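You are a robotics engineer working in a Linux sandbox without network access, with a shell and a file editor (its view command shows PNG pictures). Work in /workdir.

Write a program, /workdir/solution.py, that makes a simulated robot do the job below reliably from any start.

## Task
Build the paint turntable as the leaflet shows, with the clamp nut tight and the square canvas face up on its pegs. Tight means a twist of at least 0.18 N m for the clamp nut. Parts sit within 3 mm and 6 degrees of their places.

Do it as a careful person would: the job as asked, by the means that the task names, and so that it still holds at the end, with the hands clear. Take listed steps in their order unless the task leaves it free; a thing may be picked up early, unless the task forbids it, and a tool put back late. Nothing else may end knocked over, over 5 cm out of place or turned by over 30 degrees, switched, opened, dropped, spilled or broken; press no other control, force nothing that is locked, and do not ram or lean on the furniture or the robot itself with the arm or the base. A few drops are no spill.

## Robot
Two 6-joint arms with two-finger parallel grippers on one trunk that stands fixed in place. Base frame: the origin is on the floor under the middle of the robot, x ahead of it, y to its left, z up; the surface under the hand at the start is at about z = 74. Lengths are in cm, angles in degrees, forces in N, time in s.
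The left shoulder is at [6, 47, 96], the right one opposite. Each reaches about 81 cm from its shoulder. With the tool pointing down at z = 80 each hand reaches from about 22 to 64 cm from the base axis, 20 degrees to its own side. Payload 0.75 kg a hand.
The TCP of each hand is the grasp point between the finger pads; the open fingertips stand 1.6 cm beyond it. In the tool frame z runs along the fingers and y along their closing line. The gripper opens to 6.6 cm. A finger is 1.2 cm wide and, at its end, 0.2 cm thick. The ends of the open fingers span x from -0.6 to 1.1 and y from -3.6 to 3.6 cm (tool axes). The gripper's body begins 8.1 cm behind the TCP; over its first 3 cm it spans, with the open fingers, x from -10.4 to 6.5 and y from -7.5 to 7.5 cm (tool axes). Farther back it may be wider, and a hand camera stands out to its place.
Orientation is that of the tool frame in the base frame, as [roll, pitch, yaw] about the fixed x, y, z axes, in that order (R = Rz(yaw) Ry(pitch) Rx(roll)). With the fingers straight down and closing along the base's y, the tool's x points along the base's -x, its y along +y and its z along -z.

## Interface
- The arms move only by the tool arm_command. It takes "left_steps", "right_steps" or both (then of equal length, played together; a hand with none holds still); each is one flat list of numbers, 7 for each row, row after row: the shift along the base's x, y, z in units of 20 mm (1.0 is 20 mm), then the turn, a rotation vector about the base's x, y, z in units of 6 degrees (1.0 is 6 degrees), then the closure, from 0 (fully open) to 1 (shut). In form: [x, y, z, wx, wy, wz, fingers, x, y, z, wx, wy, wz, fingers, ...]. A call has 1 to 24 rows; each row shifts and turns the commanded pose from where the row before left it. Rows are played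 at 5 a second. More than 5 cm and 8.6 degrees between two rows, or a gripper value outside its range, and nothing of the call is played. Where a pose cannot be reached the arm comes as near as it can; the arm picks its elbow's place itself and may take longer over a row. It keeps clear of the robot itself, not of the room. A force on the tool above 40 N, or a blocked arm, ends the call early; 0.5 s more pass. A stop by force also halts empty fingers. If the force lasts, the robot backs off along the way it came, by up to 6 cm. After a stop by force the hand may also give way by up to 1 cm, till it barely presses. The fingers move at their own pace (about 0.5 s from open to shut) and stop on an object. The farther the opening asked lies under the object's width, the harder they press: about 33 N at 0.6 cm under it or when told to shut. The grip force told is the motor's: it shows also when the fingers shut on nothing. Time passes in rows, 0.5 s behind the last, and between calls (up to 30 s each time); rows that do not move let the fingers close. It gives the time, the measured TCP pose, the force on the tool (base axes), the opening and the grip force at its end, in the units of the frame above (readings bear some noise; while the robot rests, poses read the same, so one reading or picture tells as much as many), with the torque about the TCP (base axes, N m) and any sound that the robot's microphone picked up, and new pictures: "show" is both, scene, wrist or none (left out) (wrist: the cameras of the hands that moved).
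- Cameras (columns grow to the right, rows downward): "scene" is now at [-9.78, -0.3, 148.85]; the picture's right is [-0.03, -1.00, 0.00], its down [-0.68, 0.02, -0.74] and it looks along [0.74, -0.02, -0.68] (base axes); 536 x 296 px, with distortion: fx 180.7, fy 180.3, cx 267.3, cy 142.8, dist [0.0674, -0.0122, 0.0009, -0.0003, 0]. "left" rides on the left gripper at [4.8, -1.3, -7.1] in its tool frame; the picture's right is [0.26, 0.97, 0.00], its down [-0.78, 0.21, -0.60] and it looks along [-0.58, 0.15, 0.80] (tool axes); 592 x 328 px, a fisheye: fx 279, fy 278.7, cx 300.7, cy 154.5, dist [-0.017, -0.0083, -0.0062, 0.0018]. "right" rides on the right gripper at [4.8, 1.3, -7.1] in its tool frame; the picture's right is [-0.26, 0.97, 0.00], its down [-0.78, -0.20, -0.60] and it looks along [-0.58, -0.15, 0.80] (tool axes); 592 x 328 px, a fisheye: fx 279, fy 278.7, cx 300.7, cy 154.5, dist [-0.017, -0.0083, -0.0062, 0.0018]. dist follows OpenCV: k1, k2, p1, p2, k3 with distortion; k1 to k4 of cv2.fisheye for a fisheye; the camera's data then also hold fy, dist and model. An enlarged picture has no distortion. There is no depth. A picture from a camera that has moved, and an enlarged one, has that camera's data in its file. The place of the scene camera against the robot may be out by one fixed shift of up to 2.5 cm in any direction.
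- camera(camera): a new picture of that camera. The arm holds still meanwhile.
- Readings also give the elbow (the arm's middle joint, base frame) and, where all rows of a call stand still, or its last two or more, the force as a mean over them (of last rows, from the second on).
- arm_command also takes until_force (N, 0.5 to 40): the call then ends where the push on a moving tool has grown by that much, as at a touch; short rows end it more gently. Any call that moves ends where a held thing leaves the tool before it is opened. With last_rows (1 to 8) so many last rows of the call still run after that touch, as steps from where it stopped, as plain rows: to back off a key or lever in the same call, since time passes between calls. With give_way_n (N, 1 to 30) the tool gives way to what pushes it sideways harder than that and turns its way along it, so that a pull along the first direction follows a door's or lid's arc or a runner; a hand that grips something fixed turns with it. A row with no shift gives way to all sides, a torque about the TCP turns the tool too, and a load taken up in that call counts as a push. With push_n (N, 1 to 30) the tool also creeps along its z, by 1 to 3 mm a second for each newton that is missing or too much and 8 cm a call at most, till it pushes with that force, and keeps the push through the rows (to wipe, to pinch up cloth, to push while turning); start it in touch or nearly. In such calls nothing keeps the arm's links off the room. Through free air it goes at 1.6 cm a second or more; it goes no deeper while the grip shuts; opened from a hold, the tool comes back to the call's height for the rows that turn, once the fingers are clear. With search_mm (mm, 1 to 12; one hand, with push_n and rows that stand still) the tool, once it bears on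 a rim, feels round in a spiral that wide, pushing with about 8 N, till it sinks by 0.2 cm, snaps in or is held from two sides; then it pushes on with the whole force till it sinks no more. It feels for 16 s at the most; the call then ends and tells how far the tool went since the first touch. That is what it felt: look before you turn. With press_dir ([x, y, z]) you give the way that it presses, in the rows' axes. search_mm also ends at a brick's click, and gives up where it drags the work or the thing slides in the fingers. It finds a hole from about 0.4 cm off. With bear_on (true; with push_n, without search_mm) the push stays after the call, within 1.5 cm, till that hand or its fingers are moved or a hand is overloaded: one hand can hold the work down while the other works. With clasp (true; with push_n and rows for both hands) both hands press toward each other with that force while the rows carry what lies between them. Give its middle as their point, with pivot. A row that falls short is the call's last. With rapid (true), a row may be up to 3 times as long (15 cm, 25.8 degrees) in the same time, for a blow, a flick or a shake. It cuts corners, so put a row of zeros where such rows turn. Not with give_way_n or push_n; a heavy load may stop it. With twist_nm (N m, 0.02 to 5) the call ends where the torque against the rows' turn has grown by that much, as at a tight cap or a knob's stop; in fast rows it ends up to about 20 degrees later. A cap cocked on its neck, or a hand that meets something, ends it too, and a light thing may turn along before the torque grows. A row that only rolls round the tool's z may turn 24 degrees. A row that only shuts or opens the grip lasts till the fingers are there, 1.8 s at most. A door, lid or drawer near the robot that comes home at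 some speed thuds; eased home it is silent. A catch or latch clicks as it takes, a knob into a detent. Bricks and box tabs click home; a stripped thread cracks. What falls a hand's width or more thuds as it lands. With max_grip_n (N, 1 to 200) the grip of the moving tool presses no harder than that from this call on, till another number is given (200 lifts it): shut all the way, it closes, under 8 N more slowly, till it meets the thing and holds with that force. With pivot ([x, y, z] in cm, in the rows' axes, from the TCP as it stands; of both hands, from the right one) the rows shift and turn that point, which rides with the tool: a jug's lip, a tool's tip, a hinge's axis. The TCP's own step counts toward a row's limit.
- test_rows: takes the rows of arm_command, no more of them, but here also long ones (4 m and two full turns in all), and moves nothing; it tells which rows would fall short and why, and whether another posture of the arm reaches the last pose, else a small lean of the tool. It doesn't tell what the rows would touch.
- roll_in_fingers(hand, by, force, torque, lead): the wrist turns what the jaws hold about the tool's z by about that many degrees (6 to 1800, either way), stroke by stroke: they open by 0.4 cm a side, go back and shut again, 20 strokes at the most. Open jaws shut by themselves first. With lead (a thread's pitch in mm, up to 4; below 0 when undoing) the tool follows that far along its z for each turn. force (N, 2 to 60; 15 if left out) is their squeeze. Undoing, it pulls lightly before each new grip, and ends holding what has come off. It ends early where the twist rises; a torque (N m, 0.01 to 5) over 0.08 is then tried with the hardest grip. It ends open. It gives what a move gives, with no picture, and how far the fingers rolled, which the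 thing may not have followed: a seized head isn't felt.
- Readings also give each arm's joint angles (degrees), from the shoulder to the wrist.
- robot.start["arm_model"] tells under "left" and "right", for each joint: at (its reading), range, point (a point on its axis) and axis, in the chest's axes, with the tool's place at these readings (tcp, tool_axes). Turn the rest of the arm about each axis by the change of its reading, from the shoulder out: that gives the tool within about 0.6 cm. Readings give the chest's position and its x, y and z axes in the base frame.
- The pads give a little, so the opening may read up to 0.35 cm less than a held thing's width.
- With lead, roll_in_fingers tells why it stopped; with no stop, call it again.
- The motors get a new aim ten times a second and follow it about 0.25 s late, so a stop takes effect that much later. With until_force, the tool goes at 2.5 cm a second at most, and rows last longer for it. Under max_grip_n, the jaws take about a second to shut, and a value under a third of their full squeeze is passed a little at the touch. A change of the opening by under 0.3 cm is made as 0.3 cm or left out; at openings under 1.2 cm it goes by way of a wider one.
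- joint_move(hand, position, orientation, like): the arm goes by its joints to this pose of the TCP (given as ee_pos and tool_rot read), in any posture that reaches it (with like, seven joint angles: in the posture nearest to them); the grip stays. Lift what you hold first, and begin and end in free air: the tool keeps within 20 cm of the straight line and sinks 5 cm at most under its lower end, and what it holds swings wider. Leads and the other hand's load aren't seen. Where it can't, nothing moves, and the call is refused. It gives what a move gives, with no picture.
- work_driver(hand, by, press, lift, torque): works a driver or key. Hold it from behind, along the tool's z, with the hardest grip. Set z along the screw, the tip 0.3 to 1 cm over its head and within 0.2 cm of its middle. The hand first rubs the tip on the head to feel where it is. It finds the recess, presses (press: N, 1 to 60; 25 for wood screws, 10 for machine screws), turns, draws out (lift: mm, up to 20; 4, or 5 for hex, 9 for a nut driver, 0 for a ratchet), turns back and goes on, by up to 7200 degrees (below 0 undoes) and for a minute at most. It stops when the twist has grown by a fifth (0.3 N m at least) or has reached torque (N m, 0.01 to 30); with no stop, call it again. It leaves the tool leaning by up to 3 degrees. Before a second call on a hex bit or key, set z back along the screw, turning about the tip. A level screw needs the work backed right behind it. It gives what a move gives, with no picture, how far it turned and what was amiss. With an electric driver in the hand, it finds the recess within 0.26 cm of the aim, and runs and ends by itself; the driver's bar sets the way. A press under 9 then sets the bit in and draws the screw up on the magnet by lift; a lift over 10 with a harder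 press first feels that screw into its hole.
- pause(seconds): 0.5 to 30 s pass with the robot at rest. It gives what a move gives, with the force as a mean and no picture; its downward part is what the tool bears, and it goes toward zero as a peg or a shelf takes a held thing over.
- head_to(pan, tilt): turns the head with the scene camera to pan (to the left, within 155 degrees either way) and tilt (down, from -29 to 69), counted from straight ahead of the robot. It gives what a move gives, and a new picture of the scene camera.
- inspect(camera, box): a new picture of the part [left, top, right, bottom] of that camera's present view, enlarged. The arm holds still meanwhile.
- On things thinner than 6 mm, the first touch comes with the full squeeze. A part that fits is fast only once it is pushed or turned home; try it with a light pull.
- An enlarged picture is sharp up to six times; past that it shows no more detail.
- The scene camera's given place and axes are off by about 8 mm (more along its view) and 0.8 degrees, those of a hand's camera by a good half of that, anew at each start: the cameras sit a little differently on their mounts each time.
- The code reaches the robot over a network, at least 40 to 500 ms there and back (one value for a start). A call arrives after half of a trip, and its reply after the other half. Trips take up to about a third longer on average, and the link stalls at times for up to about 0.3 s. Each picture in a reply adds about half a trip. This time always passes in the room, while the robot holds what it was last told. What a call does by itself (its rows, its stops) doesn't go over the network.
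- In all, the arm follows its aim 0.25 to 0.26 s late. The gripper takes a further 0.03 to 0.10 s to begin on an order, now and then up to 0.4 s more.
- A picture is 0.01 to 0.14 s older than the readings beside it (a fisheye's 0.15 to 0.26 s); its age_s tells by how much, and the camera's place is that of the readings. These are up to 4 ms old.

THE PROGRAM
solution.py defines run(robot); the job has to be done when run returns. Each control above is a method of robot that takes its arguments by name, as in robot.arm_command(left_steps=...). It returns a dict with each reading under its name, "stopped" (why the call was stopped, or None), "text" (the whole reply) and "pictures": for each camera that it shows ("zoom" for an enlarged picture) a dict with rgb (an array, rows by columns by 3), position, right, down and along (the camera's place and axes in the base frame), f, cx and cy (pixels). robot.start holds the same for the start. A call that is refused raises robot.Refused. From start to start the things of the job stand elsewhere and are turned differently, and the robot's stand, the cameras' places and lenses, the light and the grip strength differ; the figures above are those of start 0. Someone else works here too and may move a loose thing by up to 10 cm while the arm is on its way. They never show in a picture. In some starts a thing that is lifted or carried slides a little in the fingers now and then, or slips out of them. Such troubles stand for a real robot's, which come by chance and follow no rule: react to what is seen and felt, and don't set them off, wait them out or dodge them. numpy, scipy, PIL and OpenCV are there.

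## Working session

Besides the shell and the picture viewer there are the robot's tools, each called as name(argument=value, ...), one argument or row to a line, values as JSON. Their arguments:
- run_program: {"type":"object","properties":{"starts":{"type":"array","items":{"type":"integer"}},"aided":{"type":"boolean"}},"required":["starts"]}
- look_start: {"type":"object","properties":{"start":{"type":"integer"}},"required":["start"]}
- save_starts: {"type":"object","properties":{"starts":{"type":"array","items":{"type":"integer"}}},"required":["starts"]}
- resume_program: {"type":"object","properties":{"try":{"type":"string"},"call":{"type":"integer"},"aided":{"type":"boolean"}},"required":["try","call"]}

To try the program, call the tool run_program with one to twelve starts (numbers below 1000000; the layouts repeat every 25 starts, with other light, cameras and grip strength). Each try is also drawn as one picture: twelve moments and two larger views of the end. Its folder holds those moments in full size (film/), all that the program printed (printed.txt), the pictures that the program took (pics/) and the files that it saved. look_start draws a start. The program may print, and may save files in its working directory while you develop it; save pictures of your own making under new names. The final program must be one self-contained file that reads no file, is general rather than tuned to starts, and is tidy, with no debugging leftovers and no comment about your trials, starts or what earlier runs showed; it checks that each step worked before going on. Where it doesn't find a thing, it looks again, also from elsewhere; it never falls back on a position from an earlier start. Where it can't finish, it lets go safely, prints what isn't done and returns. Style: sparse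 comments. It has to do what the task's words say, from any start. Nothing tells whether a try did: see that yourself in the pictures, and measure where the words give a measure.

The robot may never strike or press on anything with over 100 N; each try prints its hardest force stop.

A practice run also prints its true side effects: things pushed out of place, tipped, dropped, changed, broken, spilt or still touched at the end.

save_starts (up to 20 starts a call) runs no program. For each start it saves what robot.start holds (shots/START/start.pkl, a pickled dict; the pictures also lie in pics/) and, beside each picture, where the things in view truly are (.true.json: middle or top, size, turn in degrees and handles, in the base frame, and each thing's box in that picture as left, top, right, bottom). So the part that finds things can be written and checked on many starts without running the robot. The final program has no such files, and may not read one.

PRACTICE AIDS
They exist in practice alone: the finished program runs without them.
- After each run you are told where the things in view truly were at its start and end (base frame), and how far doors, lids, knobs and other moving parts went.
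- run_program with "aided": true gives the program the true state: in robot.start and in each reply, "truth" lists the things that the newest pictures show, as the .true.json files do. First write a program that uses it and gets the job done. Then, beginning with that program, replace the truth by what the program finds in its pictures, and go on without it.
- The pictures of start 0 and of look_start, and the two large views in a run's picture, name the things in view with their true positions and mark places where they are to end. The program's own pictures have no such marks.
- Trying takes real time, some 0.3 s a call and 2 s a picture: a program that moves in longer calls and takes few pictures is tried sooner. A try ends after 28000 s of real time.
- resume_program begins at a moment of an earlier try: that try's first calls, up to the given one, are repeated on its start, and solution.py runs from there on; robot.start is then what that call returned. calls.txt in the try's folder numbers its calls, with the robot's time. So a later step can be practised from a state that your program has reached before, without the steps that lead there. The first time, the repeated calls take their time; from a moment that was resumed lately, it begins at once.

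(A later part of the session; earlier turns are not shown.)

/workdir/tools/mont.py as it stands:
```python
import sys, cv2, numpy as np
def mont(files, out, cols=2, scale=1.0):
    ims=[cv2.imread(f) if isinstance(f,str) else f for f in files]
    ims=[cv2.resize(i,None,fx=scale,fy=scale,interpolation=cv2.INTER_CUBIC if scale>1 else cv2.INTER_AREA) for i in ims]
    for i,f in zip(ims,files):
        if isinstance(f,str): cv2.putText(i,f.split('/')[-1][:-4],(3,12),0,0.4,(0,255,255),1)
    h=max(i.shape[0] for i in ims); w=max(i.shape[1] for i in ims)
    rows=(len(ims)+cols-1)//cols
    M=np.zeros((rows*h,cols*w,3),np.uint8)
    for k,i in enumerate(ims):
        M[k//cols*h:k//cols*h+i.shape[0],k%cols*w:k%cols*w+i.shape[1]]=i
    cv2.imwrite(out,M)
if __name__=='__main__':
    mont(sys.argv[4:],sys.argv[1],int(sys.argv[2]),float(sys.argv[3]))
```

```bash
cd /workdir && cat src/d_vision.py src/c_models.py && cat dev.py
```

```text
# ---------------------------------------------------------------- pictures and outline fitting

class View:
    """A picture; T is the camera's pose as far as it is known, `blind` marks pixels not to be used."""

    def __init__(self, picture):
        self.rgb = np.asarray(picture["rgb"])
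        tone = np.float32(255) * (self.rgb.astype(np.float32) / 255) ** np.float32(0.7)
        self.tone = cv2.GaussianBlur(tone, (0, 0), 0.8)
        axes = np.array([picture["right"], picture["down"], picture["along"]], float).T
        self.T = pose(picture["position"], turn(rotvec(axes)))
        self.f = np.array([picture["f"], picture.get("fy", picture["f"])], float)
        self.centre = np.array([picture["cx"], picture["cy"]], float)
        self.model, self.dist = picture.get("model"), picture.get("dist")
        self.height, self.width = self.rgb.shape[:2]
        self.maps, self.body, self.screen, self.whole = {}, None, None, self
        self.blind = np.zeros((self.height, self.width), np.uint8)
        if self.model == "fisheye":
            self.centre -= 0.5
            v, u = np.mgrid[:self.height, :self.width]
            self.blind[np.hypot(u - self.width / 2, v - self.height / 2) > 0.48 * self.width] = 1

    def project(self, P):
        """Pixels of points given in the camera's axes."""
        if self.model == "fisheye":
            r = np.maximum(np.hypot(P[..., 0], P[..., 1]), 1e-9)
            t = np.minimum(np.arctan2(r, P[..., 2]), 1.35)
            k, s = self.dist, t * t
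            xy = P[..., :2] * (t * (1 + s * (k[0] + s * (k[1] + s * (k[2] + s * k[3])))) / r)[..., None]
        else:
            xy = P[..., :2] / np.maximum(P[..., 2:], 1e-3)
            if self.model:
                s = np.minimum((xy ** 2).sum(-1, keepdims=True), 3.5)
                xy = xy * (1 + s * (self.dist[0] + s * self.dist[1]))
        return self.centre + self.f * xy

    def pixels(self, points):
        return self.project(apply(inv(self.T), points))

    def usable(self, uv, margin=2):
        inside = ((uv >= margin) & (uv <= [self.width - 1 - margin, self.height - 1 - margin])).all(-1)
        at = np.where(inside[..., None], np.rint(uv), 0).astype(int)
        return inside & (self.blind[at[..., 1], at[..., 0]] == 0)

    def sample(self, image, uv):
        uv = uv.astype(np.float32)
        return cv2.remap(image, uv[..., 0], uv[..., 1], cv2.INTER_LINEAR, borderMode=cv2.BORDER_REPLICATE)


class Trace:
    """A body's outline laid over a picture, with the picture's edges found across it."""

    def __init__(self, view, body, T, reach, screen=None):
        eye = view.T[:3, 3]
        edges = body.edges(apply(inv(T), eye))
        world = moved(T, edges)
        self.all = len(edges)
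        uv = view.pixels(world[:, :3])
        keep = view.usable(uv) & ((world[:, :3] - eye) @ view.T[:3, 2] > 1)
        for other in filter(None, (screen, view.screen)):
            keep &= ~other.hides(world[:, :3], eye)
        self.view, self.local, world, self.uv = view, edges[keep, :3], world[keep], uv[keep]
        along = unit(view.pixels(world[:, :3] + 0.01 * world[:, 3:]) - self.uv)
        self.normal = along[:, ::-1] * [1, -1]
        self.shift, self.strength = np.zeros((2, len(along), 4))
        if len(along):
            self.find_edges(along, reach)

    def find_edges(self, along, reach):
        ticks = np.arange(-reach - 2, reach + 3)
        line = self.uv[:, None] + self.normal[:, None] * ticks[:, None]
        colour = sum(self.view.sample(self.view.tone, line + k * along[:, None]) for k in (-1.5, 0, 1.5)) / 3
        slope = np.linalg.norm(colour[:, 2:] - colour[:, :-2], axis=2) / 2
        a, b, c = slope[:, :-2], slope[:, 1:-1], slope[:, 2:]
        peak = np.where((b > a) & (b >= c) & self.view.usable(line[:, 2:-2], 0), b, 0)
        where = ticks[2:-2] + 0.5 * (a - c) / np.minimum(a - 2 * b + c, -1e-6)
        best = np.argsort(-peak, axis=1)[:, :4]
        self.shift = np.take_along_axis(where, best, 1)
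        peak = np.maximum(np.take_along_axis(peak, best, 1) - 1.0, 0)
        self.strength = peak ** 2 / (peak ** 2 + 9.0)

    def across(self, T):
        return ((self.view.pixels(apply(T, self.local)) - self.uv) * self.normal).sum(1)

    def misses(self, T, spread):
        """For each point the distance to its likeliest edge, and how well that edge matches."""
        gap = self.shift - self.across(T)[:, None]
        match = self.strength * np.exp(-0.5 * (gap / spread) ** 2)
        best = match.argmax(1)[:, None]
        return np.take_along_axis(gap, best, 1)[:, 0], np.take_along_axis(match, best, 1)[:, 0]

    def slopes(self, T):
        now = self.across(T)
        return np.array([self.across(nudged(T, x)) - now for x in np.eye(6) * 1e-4]).T * 1e4


class Fit:
    """The pose T at which a body's outline best matches the pictures, held near `prior` by `sigma`."""

    def __init__(self, views, body, start, sigma, reaches=(10, 4), prior=None, screen=None):
        self.T, self.score, self.count, self.seen = start, 0.0, 0, 0.0
        prior = start if prior is None else prior
        sigma = np.asarray(sigma, float)
        held = np.diag(1 / sigma ** 2) if sigma.ndim == 1 else np.linalg.inv(sigma)
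        self.cov = np.linalg.inv(held)
        for reach in reaches:
            traces = [Trace(view, view.body or body, self.T, reach, screen) for view in views]
            whole = sum(t.all for t in traces)
            traces = [t for t in traces if len(t.uv)]
            if sum(len(t.uv) for t in traces) < 12:
                self.score, self.count = 0.0, 0
                return
            J = np.vstack([t.slopes(self.T) for t in traces])
            for spread in np.maximum(reach * np.array([0.6, 0.5, 0.4, 0.3, 0.25, 0.2]), 0.8):
                miss, match = np.hstack([t.misses(self.T, spread) for t in traces])
                weight = match / (2 * spread) ** 2
                normal = J.T @ (J * weight[:, None]) + held
                self.T = nudged(self.T, np.linalg.solve(normal, J.T @ (weight * miss) - held @ offset(self.T, prior)))
        self.cov = np.linalg.inv(normal)
        match = np.hstack([t.misses(self.T, 1.0)[1] for t in traces])
        self.score, self.count, self.seen = match.mean(), len(match), len(match) / whole


def edge_maps(view, slack):
    """For eight directions, how clearly an edge runs across that direction near each pixel."""
    if slack not in view.maps:
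        gx, gy = (cv2.Sobel(view.tone, cv2.CV_32F, a, 1 - a, ksize=3) / 8 for a in (1, 0))
        xx, xy, yy = (cv2.blur((a * b).sum(2), (3, 3)) for a, b in ((gx, gx), (gx, gy), (gy, gy)))
        disc = cv2.getStructuringElement(cv2.MORPH_ELLIPSE, (2 * slack + 1,) * 2)
        maps = []
        for k in range(8):
            c, s = np.float32(np.cos(k * np.pi / 4)), np.float32(np.sin(k * np.pi / 4))
            aligned = np.maximum((xx - yy) * c + 2 * xy * s - 0.6 * (xx + yy), 0) * 2.5
            clear = aligned / (aligned + 25)
            maps.append(0.7 * cv2.dilate(clear, disc) + 0.3 * cv2.blur(clear, (slack + 1 | 1,) * 2))
        view.maps[slack] = np.where(view.blind, 0.25, np.array(maps))
    return view.maps[slack]


def search(view, body, poses, shifts, slack, keep=3, screen=None):
    """The best few of `poses` moved by any of `shifts`, by how much of the outline falls on edges."""
    maps, eye, found = edge_maps(view, slack), view.T[:3, 3], []
    for T in poses:
        world = moved(T, body.edges(apply(inv(T), eye)))
        for other in filter(None, (screen, view.screen)):
            world = world[~other.hides(world[:, :3], eye)]
        world = world[::len(world) // 150 + 1]
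        if not len(world):
            continue
        along = view.pixels(world[:, :3] + 0.01 * world[:, 3:]) - view.pixels(world[:, :3])
        bins = np.rint(np.arctan2(-along[:, 0], along[:, 1]) / (np.pi / 8)).astype(int) % 8
        uv = np.rint(view.pixels(world[None, :, :3] + shifts[:, None])).astype(int)
        at = np.clip(uv, 0, [view.width - 1, view.height - 1])
        score = np.where((at == uv).all(2), maps[bins, at[..., 1], at[..., 0]], 0.2).mean(1)
        for _ in range(keep):
            best = score.argmax()
            found.append((score[best], shifted(T, shifts[best])))
            score[np.abs(uv[:, ::8] - uv[best, ::8]).mean((1, 2)) < slack] = 0
    return [T for _, T in sorted(found, key=lambda item: -item[0])[:keep]]


def lattice(step, *halves):
    return np.array(list(itertools.product(*[step * np.arange(-int(h / step), int(h / step) + 1) for h in halves])))


# ---------------------------------------------------------------- the kit's parts and the gripper

PLATE, POST, BOSS, HUB_SEAT, SPINDLE, SLOT = 1.2, 4.0, 1.8, 2.8, 4.6, 12.8


def post_model():
    cheeks = [Hull([np.r_[(u, SLOT + side * v)[::way], z] for u in (9.8, 12.2)
                    for v, z in ((0.59, PLATE), (0.59, POST), (0.385, POST), (0.18, POST - 0.2), (0.18, PLATE))], True)
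              for side in (-1, 1) for way in (-1, 1)]
    return Solid([Block((12.21, 12.21, PLATE), (13.39, 13.39, POST))] + cheeks, step=0.25)


def finger_corners(gap, side):
    blade = [(-0.306, 0, 1.7), (0.7, 0, 1.7), (-0.289, 0.181, 1.7), (0.683, 0.181, 1.7),
             (-2.342, 0.567, -4), (1.3, 0.567, -4), (1.825, 2.694, -4), (-1.5, 2.694, -4)]
    root = [(x, u, z) for x, z in ((1.5, -3.5), (2.1, -4.0), (2.2, -8), (-3.3, -8), (-2.3, -3.8)) for u in (0.5, 2.9)]
    return [(np.array(piece) + [0, gap / 2 - 0.01, 0]) * [1, side, 1] for piece in (blade, root)]


class Fingers(Solid):
    """Both fingers in the tool's frame; only the blades' clean edges count as outline."""

    def __init__(self, gap):
        super().__init__([Hull(finger_corners(gap, side)[0]) for side in (-1, 1)], step=0.07)

    def edges(self, eye):
        found = super().edges(eye)
        return found[(found[:, 2] > -1.8) | ((found[:, 0] < 0) & (found[:, 2] > -3.9))]


PLATE_MODEL = Solid([Block((-14.47, -14.47, 0.3), (14.47, 14.47, PLATE - 0.03))], step=0.25)
SPINDLE_MODEL = Solid([Round(PLATE, 1.66, 2.2), Round(1.66, BOSS, 2.2, 2.06), Round(BOSS, 4.4, 0.6), Round(4.4, SPINDLE, 0.6, 0.46)], step=0.12)
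POST_MODEL = post_model()
BASE = Group([(PLATE_MODEL, pose()), (SPINDLE_MODEL, pose())] + [(POST_MODEL, spin(k * np.pi / 2)) for k in range(4)])


FINE_STEP = 0.09
ARM_HALF, ARM_HEIGHT, PEG_HOLE, PIN, SHOULDER = 8.8, 1.2, 6.4, 1.05, 3.28
FLANGE, SQUARE, STUD = 2.5, 3.65, 5.3
WALL_HALF, WALL_HEIGHT, CANVAS_HALF, CANVAS_HEIGHT = 11.95, 11.0, 7.6, 1.66


def square(half, z):
    return loop([(half, half, z), (half, -half, z), (-half, -half, z), (-half, half, z)], FINE_STEP)


def ring_model(height, radius, bevel, bore, chamfer):
    rims = [circle(EZ * z, r, 0.05) for z, r in ((chamfer, bore), (height - chamfer, bore), (height, bore + chamfer))]
    body = Round(0, height - bevel, radius, radius, bore, chamfer)
    return Solid([body, Round(height - bevel, height, radius, radius - bevel, bore + chamfer)], rims, 0.07)


def arm_model(z0, z1):
    ends = [Block((side * 1.24, -1.2, 0), (side * ARM_HALF, 1.2, ARM_HEIGHT - 0.02)) for side in (-1, 1)]
    holes = [circle([x, 0, z], 0.416, FINE_STEP) for x in (-PEG_HOLE, PEG_HOLE) for z in (0, ARM_HEIGHT - 0.02)]
    return Solid(ends + [Block((-1.24, -1.2, z0), (1.24, 1.2, z1))], holes + [square(0.63, z0), square(0.63, z1)], 0.2)


BEARING_MODEL = ring_model(1.0, 1.6, 0.07, 0.635, 0.105)
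WASHER_MODEL = ring_model(0.49, 1.4, 0.05, 0.43, 0.06)
NUT_MODEL = Solid([Round(0, 1.3, 1.572, 1.572, 0.43, 0.01)], [circle(EZ * z, 0.43, 0.04) for z in (0, 1.3)], 0.07)
HUB_MODEL = Solid([Round(0, 1.95, 1.5), Round(1.95, FLANGE, 2.4), Round(SQUARE, 5.13, 0.375), Round(5.13, STUD, 0.375, 0.26)],
                  step=FINE_STEP)
SQUARE_MODEL = Solid([Hull([(x * half, y * half, z) for half, z in ((0.6, FLANGE), (0.6, 3.53), (0.49, SQUARE))
                            for x in (-1, 1) for y in (-1, 1)], True)], step=0.05)
PEG_MODEL = Solid([Round(0, PIN, 0.38), Round(PIN, SHOULDER, 1.15), Round(SHOULDER, 3.76, 0.4), Round(3.76, 4.3, 0.4, 0.15)],
                  step=FINE_STEP)
YELLOW_MODEL, BLUE_MODEL = arm_model(0, 0.575), arm_model(0.605, ARM_HEIGHT - 0.02)
WALL_MODEL = Solid([Block((-WALL_HALF, -0.15, 0), (WALL_HALF, 0.15, WALL_HEIGHT))], step=0.3)
CANVAS_MODEL = Solid([Block((-CANVAS_HALF, -CANVAS_HALF, 0), (CANVAS_HALF, CANVAS_HALF, CANVAS_HEIGHT))],
                     [square(5.2, 0)[::3]], 0.3)
BOARD_MODEL = Solid([Block((-17, -44, TABLE - BOARD), (17, 44, 0))], step=0.6)
LEAFLET_MODEL = Solid([Hull([(x, y, z) for x, z in ((0, 0), (14.4, 26.3), (14.4, 0)) for y in (-21.5, 21.5)])], step=0.7)
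PLATFORM_MODEL = Solid([Block((-25, -61, 70), (17.8, 61, 83.4))])
TABLE_MODEL = Solid([Block((18, -150, 0), (150, 150, TABLE))])
SIDE_WALL_MODEL = Solid([Block((-150, -150, -50), (150, -59, 150))])
HOLDER_MODEL = Solid([Round(0, 1.2, 1.25)])
RACKED_WALLS = [pose([0, -17.9 - 4.5 * k, 0]) for k in range(4)]
RACKED_CANVAS = pose([0, -38.43, CANVAS_HALF], turn(-EX * np.pi / 2))
STATION = Group([(BASE, pose()), (BOARD_MODEL, pose()), (CANVAS_MODEL, RACKED_CANVAS)] + [(WALL_MODEL, T) for T in RACKED_WALLS])
COARSE_STATION = Group([(Solid(PLATE_MODEL.pieces, step=0.6), pose()), (BOARD_MODEL, pose()), (Solid(SPINDLE_MODEL.pieces, step=0.4), pose())]
                       + [(Solid([Block((9.8, 12.2, PLATE), (13.4, 13.4, POST)), Block((12.2, 9.8, PLATE), (13.4, 12.2, POST))], step=0.6),
                           spin(k * np.pi / 2)) for k in range(4)]
                       + [(Solid(WALL_MODEL.pieces, step=1.5), T) for T in RACKED_WALLS])


def ramp(value, zero, one):
    return np.clip((value - zero) / (one - zero), 0, 1)


# Colours go by log ratios (red to green, blue to green, brightness to that of the wood) and by the glare that washes them out.
COLOURS = {
    "yellow": lambda r, b, light, glare: ramp(b - 0.28 * glare, -0.42, -0.6) * ramp(r + 0.1 * glare, -0.03, 0.05) * ramp(r, 0.55, 0.4),
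    "blue": lambda r, b, light, glare: ramp(r - 0.05 * glare, -0.1, -0.22) * ramp(b + 0.25 * glare, 0.14, 0.26),
    "red": lambda r, b, light, glare: ramp(r, 0.3, 0.48) * ramp(b, -0.36, -0.2) * ramp(b, 0.3, 0.15),
    "dark": lambda r, b, light, glare: (ramp(r - b + 0.25 * (light + 0.6).clip(-1, 0), 0.34, 0.18) * ramp(r, -0.16, -0.07)
                                        * ramp(light, -0.15, -0.45)),
    "metal": lambda r, b, light, glare: (ramp(r - b + 0.15 * glare, 0.27, 0.13) * ramp(r, -0.15, -0.07)
                                         * (0.5 + 0.5 * ramp(light, -0.7, -0.3))),
}


FINGERTIP = np.array([0.2, 0, 1.7])
PAD = np.array([(x, 0, z) for z in np.linspace(0.3, 1.7, 15) for x in np.linspace(0.36 * z - 0.91, 0.88 - 0.105 * z, 9)])


def grasp(lean, low, high, floor, along=0.0):
    """A tool pose in a part's frame: the pads bear between the heights low and high, the tips stay above floor."""
    R = tool_axes(0, lean * DEG)
    pad = PAD @ R.T
    z = max(floor - pad[:, 2].min(), (low + high) / 2 - pad[:, 2].mean())
    bearing = pad[np.abs(z + pad[:, 2] - (low + high) / 2) < (high - low) / 2]
    return pose([along - bearing[:, 0].mean(), 0, z], R)


class Kind:
    """A sort of part. Its origin is the middle of its underside as built in.

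    It looks the same after 1/`fold` of a turn (0: after any), lies still at the tilts `rests`,
    and is held across `width` by any of `grasps`.
    """

    def __init__(self, name, solid, width, grasps, colour=None, fold=0, rests=(0,), count=1):
        self.name, self.solid, self.width, self.grasps = name, solid, width, grasps
        self.colour, self.fold, self.count = colour, fold, count
        self.middle = (solid.bounds.lo + solid.bounds.hi) / 2
        self.radius = solid.bounds.hi[0]
        self.long = self.radius > 5
        self.lever = (3, 3, 3) if colour else (0.7 * self.radius, 0.7 * self.radius, self.radius)
        self.cloud = solid.cloud(0.8)
        self.feet = np.outer([-1, 1], EX) * self.radius * (width < 1)
        self.turns = [spin(a) for a in np.linspace(0, 2 * np.pi, fold or 24, endpoint=False)]
        headings = np.arange(0, 180, 5) if self.long else np.arange(0, 360, 20)
        self.rests = [turn(EZ * a * DEG) @ turn(EX * tilt * DEG) for tilt in rests for a in (headings if tilt or self.long else [0])]

    def nearest(self, goal, T):
        """Of the poses that look like goal, the one closest to T."""
        if not self.fold:
            return pose(goal[:3, 3], swing(T[:3, 2], goal[:3, 2]) @ T[:3, :3])
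        return min((goal @ S for S in self.turns), key=lambda G: np.linalg.norm(offset(G, T)[3:]))


LEANS = range(-30, 51, 8)
ARM_GRASPS = [grasp(lean, 0, ARM_HEIGHT, 0.18, along) for lean in LEANS for along in (-4.5, -2.9, 2.9, 4.5)]
EDGE_GRASPS = [pose(CANVAS_HEIGHT / 2 * EZ, turn(EX * side * np.pi / 2)) @ grasp(lean, 5.6, 7.2, 0, along)
               for lean in range(-40, 41, 10) for along in (-2, 0, 2) for side in (-1, 1)]
BEARING = Kind("thrust bearing", BEARING_MODEL, 3.2, [grasp(lean, 0, 1.0, 0.18) for lean in LEANS], "yellow")
HUB = Kind("hub", HUB_MODEL, 4.8, [grasp(lean, 1.95, FLANGE, 0.5) for lean in range(-62, 71, 8)], "metal", rests=(0, 65.3, 127))
YELLOW = Kind("yellow arm", YELLOW_MODEL, 2.4, ARM_GRASPS, "yellow", 2)
BLUE = Kind("blue arm", BLUE_MODEL, 2.4, ARM_GRASPS, "blue", 2)
WASHER = Kind("washer", WASHER_MODEL, 2.8, [grasp(lean, 0, 0.5, 0.06) for lean in LEANS], "dark")
NUT = Kind("clamp nut", NUT_MODEL, 3.2, [grasp(lean, 0, 1.3, 0.25) for lean in LEANS], "red")
PEG = Kind("peg", PEG_MODEL, 2.32, [grasp(lean, 1.4, SHOULDER, 1.4) for lean in range(-46, 100, 8)], "dark", rests=(0, 90), count=4)
CANVAS = Kind("canvas", CANVAS_MODEL, CANVAS_HEIGHT, EDGE_GRASPS, fold=4)
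WALL = Kind("wall", WALL_MODEL, 0.3, [grasp(lean, 9.4, 10.8, 0, along) for lean in range(-32, 41, 8) for along in (-3, 0)],
            fold=2, count=4)
LOOSE = (BEARING, HUB, YELLOW, BLUE, WASHER, NUT, PEG)
SLANTING_GRASPS = {kind: [grasp(lean, 0, height, 0.05) for lean in range(54, 90, 3)]
                   for kind, height in ((BEARING, 1.0), (WASHER, 0.5), (NUT, 1.3))}


class Thing:
    """A part at a pose. A `stray` one hangs at its seat without being home."""

    def __init__(self, kind, T, score=1.0, stray=False):
        self.kind, self.T, self.score, self.stray = kind, T, score, stray

    @property
    def middle(self):
        return apply(self.T, self.kind.middle)


class Seat:
    """Where a part belongs, on the turntable or on the base.

    So far above the seat the part catches on a rim unless it is in line (`rims`), is known to be in (`safe`), is best
    let go (`rest`) and may first touch (`entry`). It also finds its way in from anywhere in the box `mouth`.
    """

    def __init__(self, kind, T, rims, safe, rest=0.0, entry=None, turning=True, mouth=(0, 0, 0)):
        self.kind, self.T, self.turning, self.mouth = kind, T, turning, mouth
        self.rims, self.safe, self.rest, self.entry = rims, safe, rest, entry or rims[0]


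BEARING_SEAT = Seat(BEARING, pose(EZ * BOSS), [2.8], 2.68, 2.3, turning=False)
HUB_PLACE = Seat(HUB, pose(EZ * HUB_SEAT), [1.8], 1.0, turning=False)
YELLOW_SEATS = [Seat(YELLOW, pose(EZ * FLANGE) @ spin(k * np.pi / 2), [1.15], 0.7, entry=2.8) for k in range(2)]
BLUE_SEAT = Seat(BLUE, pose(EZ * FLANGE) @ spin(np.pi / 2), [1.2, 0.58], 0.3, entry=2.2)
WASHER_SEAT = Seat(WASHER, pose(EZ * (FLANGE + ARM_HEIGHT)), [1.6], 1.25, 1.05, mouth=(0.1, 0.1, 1.6))
NUT_SEAT = Seat(NUT, pose(EZ * (FLANGE + ARM_HEIGHT + 0.5)), [1.1], 1.0, 0.6)
PEG_SEATS = [Seat(PEG, spin(k * np.pi / 2) @ pose([PEG_HOLE, 0, FLANGE + ARM_HEIGHT - PIN]), [PIN], 0.88, 0.25) for k in range(4)]
import glob, pickle, sys, json, os
_ns=globals()
for _f in sorted(glob.glob('/workdir/src/*.py')): exec(compile(open(_f).read(),_f,'exec'),_ns)
from tools.mont import mont
np.set_printoptions(precision=2,suppress=True,linewidth=200)
def draw(view,body,T,scale=1,screen=None,im=None,col=(0,255,0),gamma=0.7):
    if im is None:
        im=(255*(view.rgb[...,::-1]/255.)**gamma).astype(np.uint8); im=cv2.resize(np.ascontiguousarray(im),None,fx=scale,fy=scale,interpolation=cv2.INTER_CUBIC)
    if body is None: return im
    t=Trace(view,body,T,3,screen)
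    if len(t.uv):
        m=t.misses(T,1.0)[1]
        for u,k in zip(t.uv,m):
            cv2.circle(im,tuple(int(v) for v in ((u+0.5)*scale-0.5)*16),12,col if k>0.3 else (0,0,255),-1,cv2.LINE_AA,4)
    return im
def loadpic(path):
    p=json.load(open(path[:-4]+'.json')); p['rgb']=np.ascontiguousarray(cv2.imread(path)[...,::-1]); return p
def readpose(r,h): return pose(r[h+'_ee_pos'],Rotation.from_euler('xyz',r[h+'_tool_rot'],degrees=True).as_matrix())
from scipy.spatial import cKDTree
def tune(make,x0,obs,sig,rounds=4,reaches=(6,3),sx=0.3,prior=None):
    """joint fit of model parameters x and the poses; obs=[[views],T,*extra]; make(x,*extra)->body"""
    x=np.array(x0,float); x0=x.copy(); sig=np.asarray(sig,float)
    for it in range(rounds):
        A=np.diag(np.ones(len(x))/np.asarray(sx)**2); g=-A@(x-x0); sc=[]; memo={}
        def mk(k,ex):
            if (k,tuple(ex)) not in memo:
                xx=x.copy()
                if k>=0: xx[k]+=1e-4
                memo[k,tuple(ex)]=make(xx,*ex)
            return memo[k,tuple(ex)]
        def raw(b,eye): return np.vstack([p.edges(eye,b.step) for p in b.pieces]+b.marks)
        for o in obs:
            ex=o[2:] 
            for v in o[0]:
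                if hasattr(v,'ex'): v.body=mk(-1,v.ex)
            F=Fit(o[0],mk(-1,getattr(o[0][0],'ex',ex)),o[1],sig,reaches[-1:] if it else reaches,prior=prior); o[1]=F.T; sc.append(F.score)
            Js=[];Ms=[];Ws=[]
            for v in o[0]:
                ex=getattr(v,'ex',ex)
                t=Trace(v,mk(-1,ex),F.T,reaches[0])
                if not len(t.uv): continue
                miss,match=t.misses(F.T,max(0.9,reaches[0]*0.5*0.6**it)); J=t.slopes(F.T); eye=apply(inv(F.T),v.T[:3,3])
                e0=raw(mk(-1,ex),eye); K=[]; i0=cKDTree(e0[:,:3]).query(t.local)[1]
                for k in range(len(x)):
                    e1=raw(mk(k,ex),eye)
                    dd,i1=cKDTree(e1*[1,1,1,.01,.01,.01]).query(e0[i0]*[1,1,1,.01,.01,.01])
                    d=((v.pixels(apply(F.T,e1[i1,:3]))-t.uv)*t.normal).sum(1)*1e4
                    K.append(np.where(dd<2e-3,d,0))
                Js.append(np.c_[J,np.array(K).T]); Ms.append(miss); Ws.append(match)
            if not Js: continue
            J=np.vstack(Js); m=np.hstack(Ms); w=np.hstack(Ws)
            H=J.T@(J*w[:,None]); b=J.T@(w*m); H[:6,:6]+=np.diag(1/sig**2); b[:6]-=0 if prior is None else offset(F.T,prior)/sig**2
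            S=H[6:,:6]@np.linalg.inv(H[:6,:6]); A+=H[6:,6:]-S@H[:6,6:]; g+=b[6:]-S@b[:6]
        x=x+np.linalg.solve(A,g)
    print('x',np.round(x,3).tolist(),'\nsd',np.round(np.sqrt(np.diag(np.linalg.inv(A))),3).tolist(),'\nscore',np.mean(sc))
    return x

import time
class Spy:
    """counts calls; keeps the latest truth"""
    def __init__(self,robot,n=0): self._r=robot; self.n=n; self.start=robot.start; self.Refused=robot.Refused; self.clock=robot.start.get('clock',0); self.truth=robot.start.get('truth',[]); self.log=[]
    def __getattr__(self,k):
        f=getattr(self._r,k)
        def g(**kw):
            r=f(**kw); self.n+=1; self.clock=r.get('clock',self.clock); self.truth=r.get('truth',self.truth)
            if 'left_ee_pos' in r or 'right_ee_pos' in r: self.log.append((k,kw,{a:b for a,b in r.items() if a not in('pictures','truth')}))
            if r.get('stopped'): print('   STOP',self.n,r['stopped'])
            if 'sound' in r and r['sound']: print('   SOUND',self.n,r['sound'])
            return r
        return g
def _named(): return {k:v for k,v in _ns.items() if k.isupper() and isinstance(v,(Kind,Solid,Group,Seat))}
class _P(pickle.Pickler):
    def persistent_id(s,o):
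        if isinstance(o,Spy): return 'ROBOT'
        if isinstance(o,(Kind,Solid,Group,Seat)): return next((k for k,v in _named().items() if v is o),None)
class _U(pickle.Unpickler):
    def persistent_load(s,k): return s.spy if k=='ROBOT' else _ns[k]
def save(b,tag):
    b.last_view=b.last_wide=None
    _P(open(f'state_{tag}.pkl','wb')).dump((b.robot.n,b))
    print('## checkpoint',tag,'call',b.robot.n,'clock',b.robot.clock)
def restore(robot,path,cls=None):
    u=_U(open(path,'rb')); u.spy=Spy(robot); u.spy.n,b=u.load()
    if b.robot is None:
        b.robot=u.spy
        for h in b.hands: h.robot=u.spy
        b.things=[Thing(WALL, b.base @ T) for T in RACKED_WALLS] + [Thing(CANVAS, b.base @ RACKED_CANVAS)]
    if not hasattr(b,'anchor'): b.anchor=b.ground.board
    for v in [b.wide]+[h.lens for h in b.hands]: v.screen=None
    if cls:
        fresh=cls(u.spy) if 'left' in robot.start.get('pictures',{}) and 0 else None
        b.__class__=cls
    return b
def show(x): return np.round(np.asarray(x)*[1,1,1,57.3,57.3,57.3],2)
def watch(cls,name,fmt):
    f=getattr(cls,name)
    def g(self,*a,**k):
        t=time.time(); r=f(self,*a,**k); print('  ',name,fmt(self,a,r),'%.1fs'%(time.time()-t)); return r
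    setattr(cls,name,g)

def truth_of(b,name):
    return [(t['centre'],t['yaw'],t['tilt']) for t in b.robot.truth if name in t['name']]
def keep(view,tag,*bodies,scale=1):
    im=draw(view,None,None,scale)
    for s,T in bodies: draw(getattr(view,'whole',view),s,T,scale,im=im)
    cv2.imwrite(f'dbg_{tag}.jpg',im)
def keep(view,tag,*bodies,scale=1):
    w=copy.copy(getattr(view,'whole',view)); w.maps={}; w.whole=None; w.screen=getattr(w,'screen',None)
    im=draw(view,None,None,scale)
    for s,T in bodies: draw(w,s,T,scale,im=im)
    cv2.imwrite(f'dbg_{tag}.jpg',im); w.tone=None; w.body=None; w.screen=None
    pickle.dump((w.__dict__,[T for s,T in bodies]),open(f'view_{tag}.pkl','wb'))
def loadview(path):
    d,Ts=pickle.load(open(path,'rb')); v=View.__new__(View); v.__dict__.update(d)
    v.tone=cv2.GaussianBlur(np.float32(255)*(v.rgb.astype(np.float32)/255)**np.float32(0.7),(0,0),0.8); v.whole=v; v.screen=None
    return v,Ts
class _Fake:
    start={}; Refused=Exception
def offline(path,cls=None): return restore(_Fake(),path,cls)
```

```bash
cd /workdir && for s in 3 2 10 4; do echo == $s; grep -E "dropped|^\[\(|RESULT|Setback" runs/073_start$s/log.txt | cut -c1-420; done; python tools/mont.py tmp/m.jpg 3 1 runs/073_start3/dbg_drop0_*.jpg runs/073_start10/dbg_drop0_*.jpg runs/073_start4/dbg_drop0_*.jpg
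```

```text
== 3
dropped canvas 1.4871939887616654 0.4422705640879727
[('canvas', [41.6, -41.5, 82.5], -90.0, 90), ('h wall', [40.8, -21.9, 80.4], 0.0, 2), ('h wall', [40.8, -26.4, 80.4], 0.0, 2), ('h wall', [40.8, -30.9, 80.4], 0.0, 2), ('h wall', [40.8, -35.4, 80.4], 0.0, 2)]
dropped wall 1.944362020937176 -0.022188932287250315
[('canvas', [41.6, -41.5, 82.5], -90.0, 90), ('h wall', [40.8, -21.8, 80.4], 0.0, 2), ('h wall', [39.9, -26.2, 80.4], 0.0, 3), ('h wall', [40.8, -30.8, 80.4], 0.0, 2), ('h wall', [40.8, -35.3, 80.4], 0.0, 2)]
RESULT wall [ 42.73 -24.18  80.49] 0.85 []
dropped wall 3.764561931789219 -0.35903231268324354
[('canvas', [41.6, -41.5, 82.5], -90.0, 90), ('h wall', [40.8, -21.8, 80.4], 0.0, 2), ('h wall', [39.9, -26.2, 80.4], 0.0, 3), ('h wall', [40.8, -30.7, 80.4], 0.0, 3), ('h wall', [34.0, -35.4, 78.2], 0.0, 54)]
RESULT wall [ 45.51 -23.71  79.9 ] 0.66 []
dropped wall 1.1506874464992578 -0.08324967563147498
[('canvas', [41.6, -41.5, 82.5], -90.0, 90), ('h wall', [40.8, -21.8, 80.4], 0.0, 2), ('h wall', [39.9, -26.2, 80.4], 0.0, 3), ('h wall', [41.1, -29.8, 79.9], 0.0, 25), ('h wall', [34.0, -35.1, 77.8], 0.0, 59)]
RESULT wall [ 47.46 -26.73  76.13] 0.68 []
dropped wall 0.1674709910158284 -0.04204796643765142
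[('canvas', [41.6, -41.5, 82.5], -90.0, 90), ('h wall', [40.6, -21.7, 80.4], 0.0, 3), ('h wall', [39.9, -26.2, 80.4], 0.0, 3), ('h wall', [41.1, -29.8, 79.9], 0.0, 25), ('h wall', [34.0, -35.1, 77.8], 0.0, 59)]
RESULT wall [ 44.58 -20.07  80.47] 0.75 []
== 2
dropped canvas 3.4985983008106563 0.47593516733159097
[('canvas', [55.8, -47.5, 76.3], -89.0, 12), ('h wall', [55.8, -21.9, 80.4], 0.0, 2), ('h wall', [55.8, -26.4, 80.4], 0.0, 2), ('h wall', [55.8, -30.9, 80.4], 0.0, 2), ('h wall', [55.8, -35.4, 80.4], 0.0, 2)]
RESULT canvas [ 54.54 -34.88  82.9 ] 0.51 []
dropped wall 1.8292050305190237 -0.7339806964957951
[('canvas', [55.8, -47.5, 76.3], -89.0, 12), ('h wall', [55.8, -21.8, 80.4], 0.0, 2), ('h wall', [55.8, -26.3, 80.4], 0.0, 2), ('h wall', [54.9, -30.7, 80.4], 0.0, 3), ('h wall', [55.8, -35.8, 80.4], 0.0, 3)]
RESULT wall [ 55.32 -29.46  80.65] 0.81 [([54.9, -30.7, 80.4], 0.0, 3)]
dropped wall 1.6602029780176668 0.3803329068249317
[('canvas', [55.8, -47.5, 76.3], -89.0, 12), ('h wall', [55.8, -21.8, 80.4], 0.0, 2), ('h wall', [55.0, -26.8, 80.4], 0.0, 3), ('h wall', [54.9, -30.7, 80.4], 0.0, 3), ('h wall', [55.8, -35.8, 80.4], 0.0, 3)]
RESULT wall [ 55.65 -25.33  80.65] 0.92 [([55.0, -26.8, 80.4], 0.0, 3)]
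== 10
dropped canvas 0.11922005015769122 -0.006780809253391704
[('canvas', [45.9, -51.6, 82.5], -89.0, 90), ('h wall', [45.8, -31.9, 80.4], 0.0, 2), ('h wall', [45.8, -36.4, 80.4], 0.0, 2), ('h wall', [45.8, -40.9, 80.4], 0.0, 2), ('h wall', [45.8, -45.4, 80.4], 0.0, 2)]
RESULT canvas [ 46.92 -51.54  78.7 ] 0.65 []
dropped wall 3.057026900875776 0.43651198372442845
[('canvas', [45.9, -51.6, 82.5], -89.0, 90), ('h wall', [45.8, -31.8, 80.4], 0.0, 2), ('h wall', [45.8, -36.3, 80.4], 0.0, 2), ('h wall', [45.8, -40.7, 80.4], 0.0, 3), ('h wall', [45.8, -45.8, 80.4], 0.0, 3)]
RESULT wall [ 52.43 -30.64  80.41] 0.70 []
dropped wall 2.6447573704230027 -0.4485719213482797
[('canvas', [45.9, -51.6, 82.5], -89.0, 90), ('h wall', [46.4, -30.4, 78.0], -1.0, 70), ('h wall', [45.8, -36.3, 80.4], 0.0, 2), ('h wall', [45.8, -40.7, 80.4], 0.0, 3), ('h wall', [45.8, -45.8, 80.4], 0.0, 3)]
RESULT wall [ 46.55 -45.83  80.29] 0.71 [([45.8, -45.8, 80.4], 0.0, 3)]
dropped wall 1.6012823982240576 -0.4898047086203994
[('canvas', [45.9, -51.6, 82.5], -89.0, 90), ('h wall', [46.4, -30.4, 78.0], -1.0, 70), ('h wall', [45.5, -36.8, 80.4], 0.0, 3), ('h wall', [45.8, -40.7, 80.4], 0.0, 3), ('h wall', [45.8, -45.8, 80.4], 0.0, 3)]
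RESULT wall [ 49.29 -56.51  79.4 ] 0.60 []
dropped wall 4.909753658258815 0.037704140231367714
[('canvas', [45.9, -51.6, 82.5], -89.0, 90), ('h wall', [46.4, -30.4, 78.0], -1.0, 70), ('h wall', [45.5, -36.8, 80.4], 0.0, 3), ('h wall', [45.5, -41.3, 80.4], 0.0, 3), ('h wall', [45.8, -45.8, 80.4], 0.0, 3)]
RESULT wall [ 44.91 -41.73  80.87] 0.93 [([45.5, -41.3, 80.4], 0.0, 3)]
== 4
dropped canvas 0.18390557546017372 -0.9455817215633687
[('canvas', [50.9, -37.9, 82.9], 90.0, 121), ('h wall', [50.8, -22.2, 80.4], 0.0, 2), ('h wall', [50.8, -26.7, 80.4], 0.0, 2), ('h wall', [50.8, -31.2, 80.4], 0.0, 2), ('h wall', [50.8, -35.2, 80.4], 0.0, 3)]
RESULT canvas [ 51.6  -34.48  80.67] 0.88 []
dropped wall 2.2681830965455134 -0.07077476395875827
[('canvas', [50.9, -37.9, 82.9], 90.0, 121), ('h wall', [51.1, -22.3, 80.4], 0.0, 3), ('h wall', [50.8, -26.7, 80.4], 0.0, 2), ('h wall', [50.8, -31.2, 80.4], 0.0, 2), ('h wall', [50.8, -35.2, 80.4], 0.0, 3)]
```

View /workdir/tmp/m.jpg

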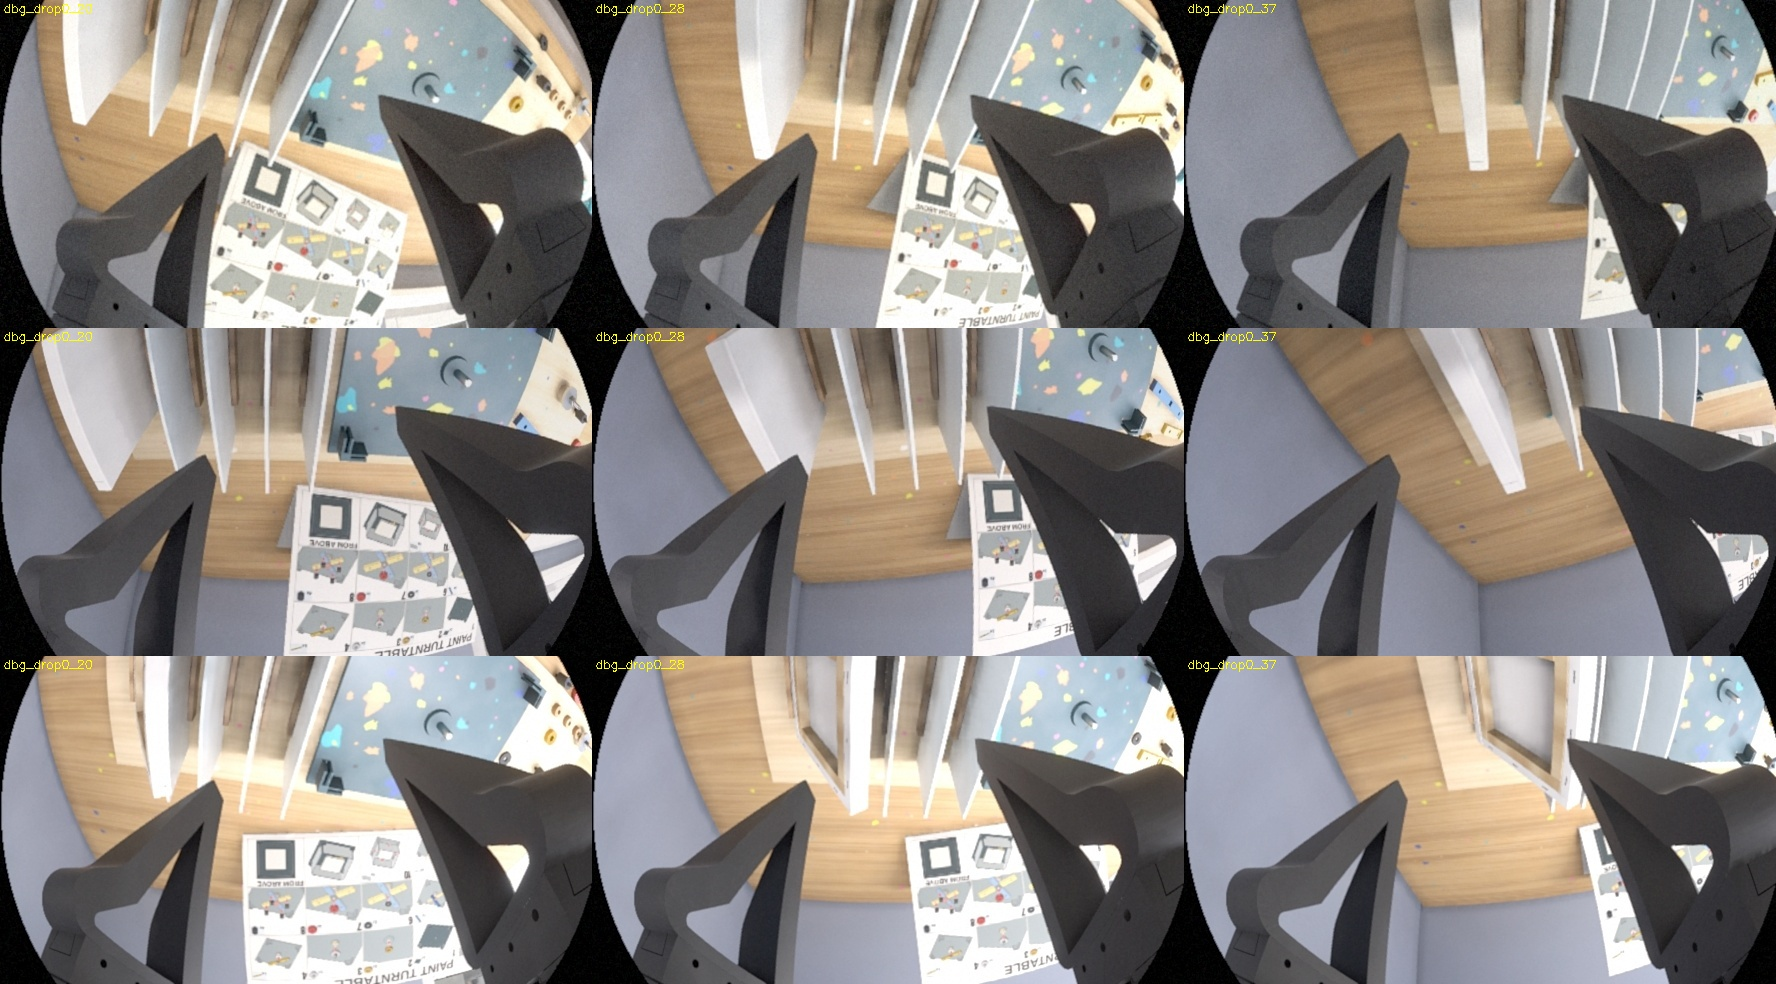

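```bash
cd /workdir && cat src/b_solid.py | sed -n 95,169p && cat src/f_hand.py
```

```text
                          for i, k in np.argwhere(drawn & facing[:, None])] + [np.zeros((0, 6))])

    def hides(self, points, eye):
        planes = self.hull.equations
        out, rate = points @ planes[:, :3].T + planes[:, 3] + 0.01, (eye - points) @ planes[:, :3].T
        at = -out / np.where(np.abs(rate) < 1e-9, 1e-9, rate)
        return np.where(rate < 0, at, 0).max(1).clip(0) < np.where(rate >= 0, at, 1).min(1).clip(None, 1)

    def distance(self, points):
        return (points @ self.hull.equations[:, :3].T + self.hull.equations[:, 3]).max(1)


class Solid:
    """Blocks and rounds that make one body, with further lines drawn on its faces."""

    def __init__(self, pieces, marks=(), step=0.15):
        self.pieces, self.marks, self.step = pieces, list(marks), step
        corners = np.vstack([p.corners for p in pieces])
        self.bounds = Block(corners.min(0), corners.max(0))

    def edges(self, eye):
        found = np.vstack([p.edges(eye, self.step) for p in self.pieces] + self.marks)
        return found[~self.hides(found[:, :3], eye)]

    def hides(self, points, eye):
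        hidden = self.bounds.hides(points, eye)
        if len(self.pieces) > 1 or not isinstance(self.pieces[0], Block):
            hidden[hidden] = np.any([p.hides(points[hidden], eye) for p in self.pieces], axis=0)
        return hidden

    def distance(self, points):
        found = self.bounds.distance(points)
        near = found < 2
        if near.any():
            found[near] = np.min([p.distance(points[near]) for p in self.pieces], axis=0)
        return found

    def cloud(self, step):
        return np.vstack([p.corners for p in self.pieces] + [p.edges(EZ, step)[:, :3] for p in self.pieces])


class Squashed:
    """A solid pressed together along its y."""

    def __init__(self, solid, share):
        self.solid, self.scale = solid, np.array([1, share, 1])

    def edges(self, eye):
        return self.solid.edges(eye / self.scale) * np.tile(self.scale, 2)


class Group:
    """Solids at given poses that are seen as one body."""

    def __init__(self, members):
        self.members = members

    def edges(self, eye):
        out = []
        for i, (solid, T) in enumerate(self.members):
            found = moved(T, solid.edges(apply(inv(T), eye)))
            out.append(found[~Group(self.members[:i] + self.members[i + 1:]).hides(found[:, :3], eye)])
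        return np.vstack(out)

    def hides(self, points, eye):
        hidden = np.zeros(len(points), bool)
        for solid, T in self.members:
            back = inv(T)
            hidden |= solid.hides(apply(back, points), apply(back, eye))
        return hidden

    def distance(self, points):
        return np.min([solid.distance(apply(inv(T), points)) for solid, T in self.members], axis=0)


def filled(a, b, step):
    """Points all over the faces of a box."""
    axes = [np.linspace(lo, hi, int(np.ceil((hi - lo) / step)) + 1) for lo, hi in zip(a, b)]
    points = np.array(list(itertools.product(*axes)))
    return points[(np.isclose(points, a) | np.isclose(points, b)).any(1)]


HAND_BOXES = [((-3.2, -7.5, -11.1), (2.4, 7.5, -8.1)), ((-10.5, -2.3, -13.5), (-6, 2.3, -8.1)),
              ((3.2, -2.8, -9.5), (6.5, 2.8, -6.3)), ((-6, -2.5, -16), (3, 2.5, -11.1))]
HAND_POINTS = np.vstack([filled(a, b, 1.9) for a, b in HAND_BOXES])
PALM_MODEL = Solid([Block(a, b) for a, b in HAND_BOXES] + [Round(-24, -16, 4)])
FOREARM_MODEL = Solid([Round(0, FOREARM, 3.5)])
HAND_MODEL = Solid(PALM_MODEL.pieces + [Block((-3, -6, -8), (2.2, 6, -1))])


class Hand(Arm):
    """An arm with its camera and its load."""

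    def __init__(self, robot, name):
        super().__init__(robot, name)
        self.mount, self.held = np.eye(4), None
        self.lens = View(robot.start["pictures"][name])
        self.lens.T = inv(self.told) @ self.lens.T

    def snap(self, box=None):
        """A picture with the camera's pose in the tool's frame."""
        if box is None:
            view = View(self.robot.camera(camera=self.name)["pictures"][self.name])
        else:
            view = View(self.robot.inspect(camera=self.name, box=[int(v) for v in box])["pictures"]["zoom"])
        view.T = self.mount @ inv(self.told) @ view.T
        return view

    def look(self, around=None):
        """A picture, enlarged round given points if any. The fingers are blanked out, except in its copy `whole`."""
        box = None
        if around is not None:
            uv = self.lens.pixels(apply(inv(self.T @ self.mount), around))
            half = np.clip(np.ptp(uv, axis=0).max() / 2 + 15, 60, self.lens.height / 2)
            middle = np.clip((uv.min(0) + uv.max(0)) / 2, half, np.array([self.lens.width, self.lens.height]) - half)
            box = np.r_[middle - half, middle + half]
        view = self.snap(box)
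        mask = np.zeros_like(view.blind)
        for corners in finger_corners(self.gap, -1) + finger_corners(self.gap, 1):
            points = apply(inv(view.T), np.vstack([np.linspace(a, b, 12) for a, b in itertools.combinations(corners, 2)]))
            uv = view.project(points[points[:, 2] > 0.3]).clip(-4000, 4000)
            cv2.fillConvexPoly(mask, cv2.convexHull(np.rint(uv).astype(np.int32)), 1)
        view.T = self.T @ view.T
        view.whole = copy.copy(view)
        view.maps, view.blind = {}, view.blind | cv2.dilate(mask, np.ones((int(view.f[0] / 130) * 2 + 1,) * 2, np.uint8))
        return view

    def find_mount(self):
        """Finds where the camera truly sits by the fingers in its pictures."""
        views, left = [], (self.lens.width - self.lens.height) // 2
        for gap in (2.6, 4.6, OPENING):
            self.fingers(gap)
            self.rest()
            views.append(self.snap([left, 0, left + self.lens.height, self.lens.height]))
            views[-1].body = Fingers(self.gap)
        starts = search(views[1], views[1].body, [np.eye(4)], lattice(0.12, 1, 0.8, 1), 3, 6)
        fit = max((Fit(views, None, T, [0.4] * 3 + [0.008] * 3, (8, 4), prior=np.eye(4)) for T in starts), key=lambda f: f.score)
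        self.mount = inv(fit.T) @ self.mount
        return fit.score

    def shape(self, gap, tips=0.0):
        """Points on the gripper, each with the room it needs."""
        parts = [(HAND_POINTS, 0.6), (np.outer([-17, -20, -22], EZ), 4.0)]
        for blade, root in (finger_corners(gap, -1), finger_corners(gap, 1)):
            points = np.vstack([np.linspace(blade[a], blade[b], 12) for a, b in ((0, 4), (1, 5), (2, 7), (3, 6))])
            parts += [(points, tips + 0.08 * (1.7 - points[:, 2])), (root, 0.4)]
        return np.vstack([np.c_[points, np.broadcast_to(room, len(points))] for points, room in parts])

    def sweep(self, joints, shape):
        """The points of a shape and of the arm's links in each posture."""
        sets = []
        for q in joints:
            T = forward(self.shoulder, q + self.zero)
            knuckle = self.shoulder + about_z(q[0]) @ about_y(q[1]) @ (UPPER * EZ)
            links = np.vstack([np.linspace(apply(T, -HAND * EZ), elbow(self.shoulder, q + self.zero), 8), knuckle])
            sets.append(np.vstack([np.c_[apply(T, shape[:, :3]), shape[:, 3]], np.c_[links, np.full(9, 4.0)]]))
        return np.array(sets)

    def load(self):
        """The held part, or nothing, as bodies in the room."""
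        return [(self.held.kind.solid, self.T @ self.held.T)] if self.held else []

    def bodies(self, T, gap):
        return [(Solid([Hull(corners) for side in (-1, 1) for corners in finger_corners(gap, side)]), T), (PALM_MODEL, T)]

    def forearm(self):
        wrist = apply(self.T, -HAND * EZ)
        return FOREARM_MODEL, pose(wrist, swing(EZ, unit(elbow(self.shoulder, self.read + self.zero) - wrist)))

    def finger_bodies(self):
        return self.bodies(self.T, self.gap)[:1]

    def crooked(self):
        """Whether the fingers hold a loose part by its edges instead of its sides."""
        kind, closing = self.held.kind, self.held.T[1, :3]
        return kind in LOOSE and (self.gap > kind.width + 0.02 or np.hypot(closing[0] * kind.long, closing[2]) > 0.12)

    def gripping(self, width):
        return max(width - 0.5, 0.08) < self.gap < width + 0.9
```

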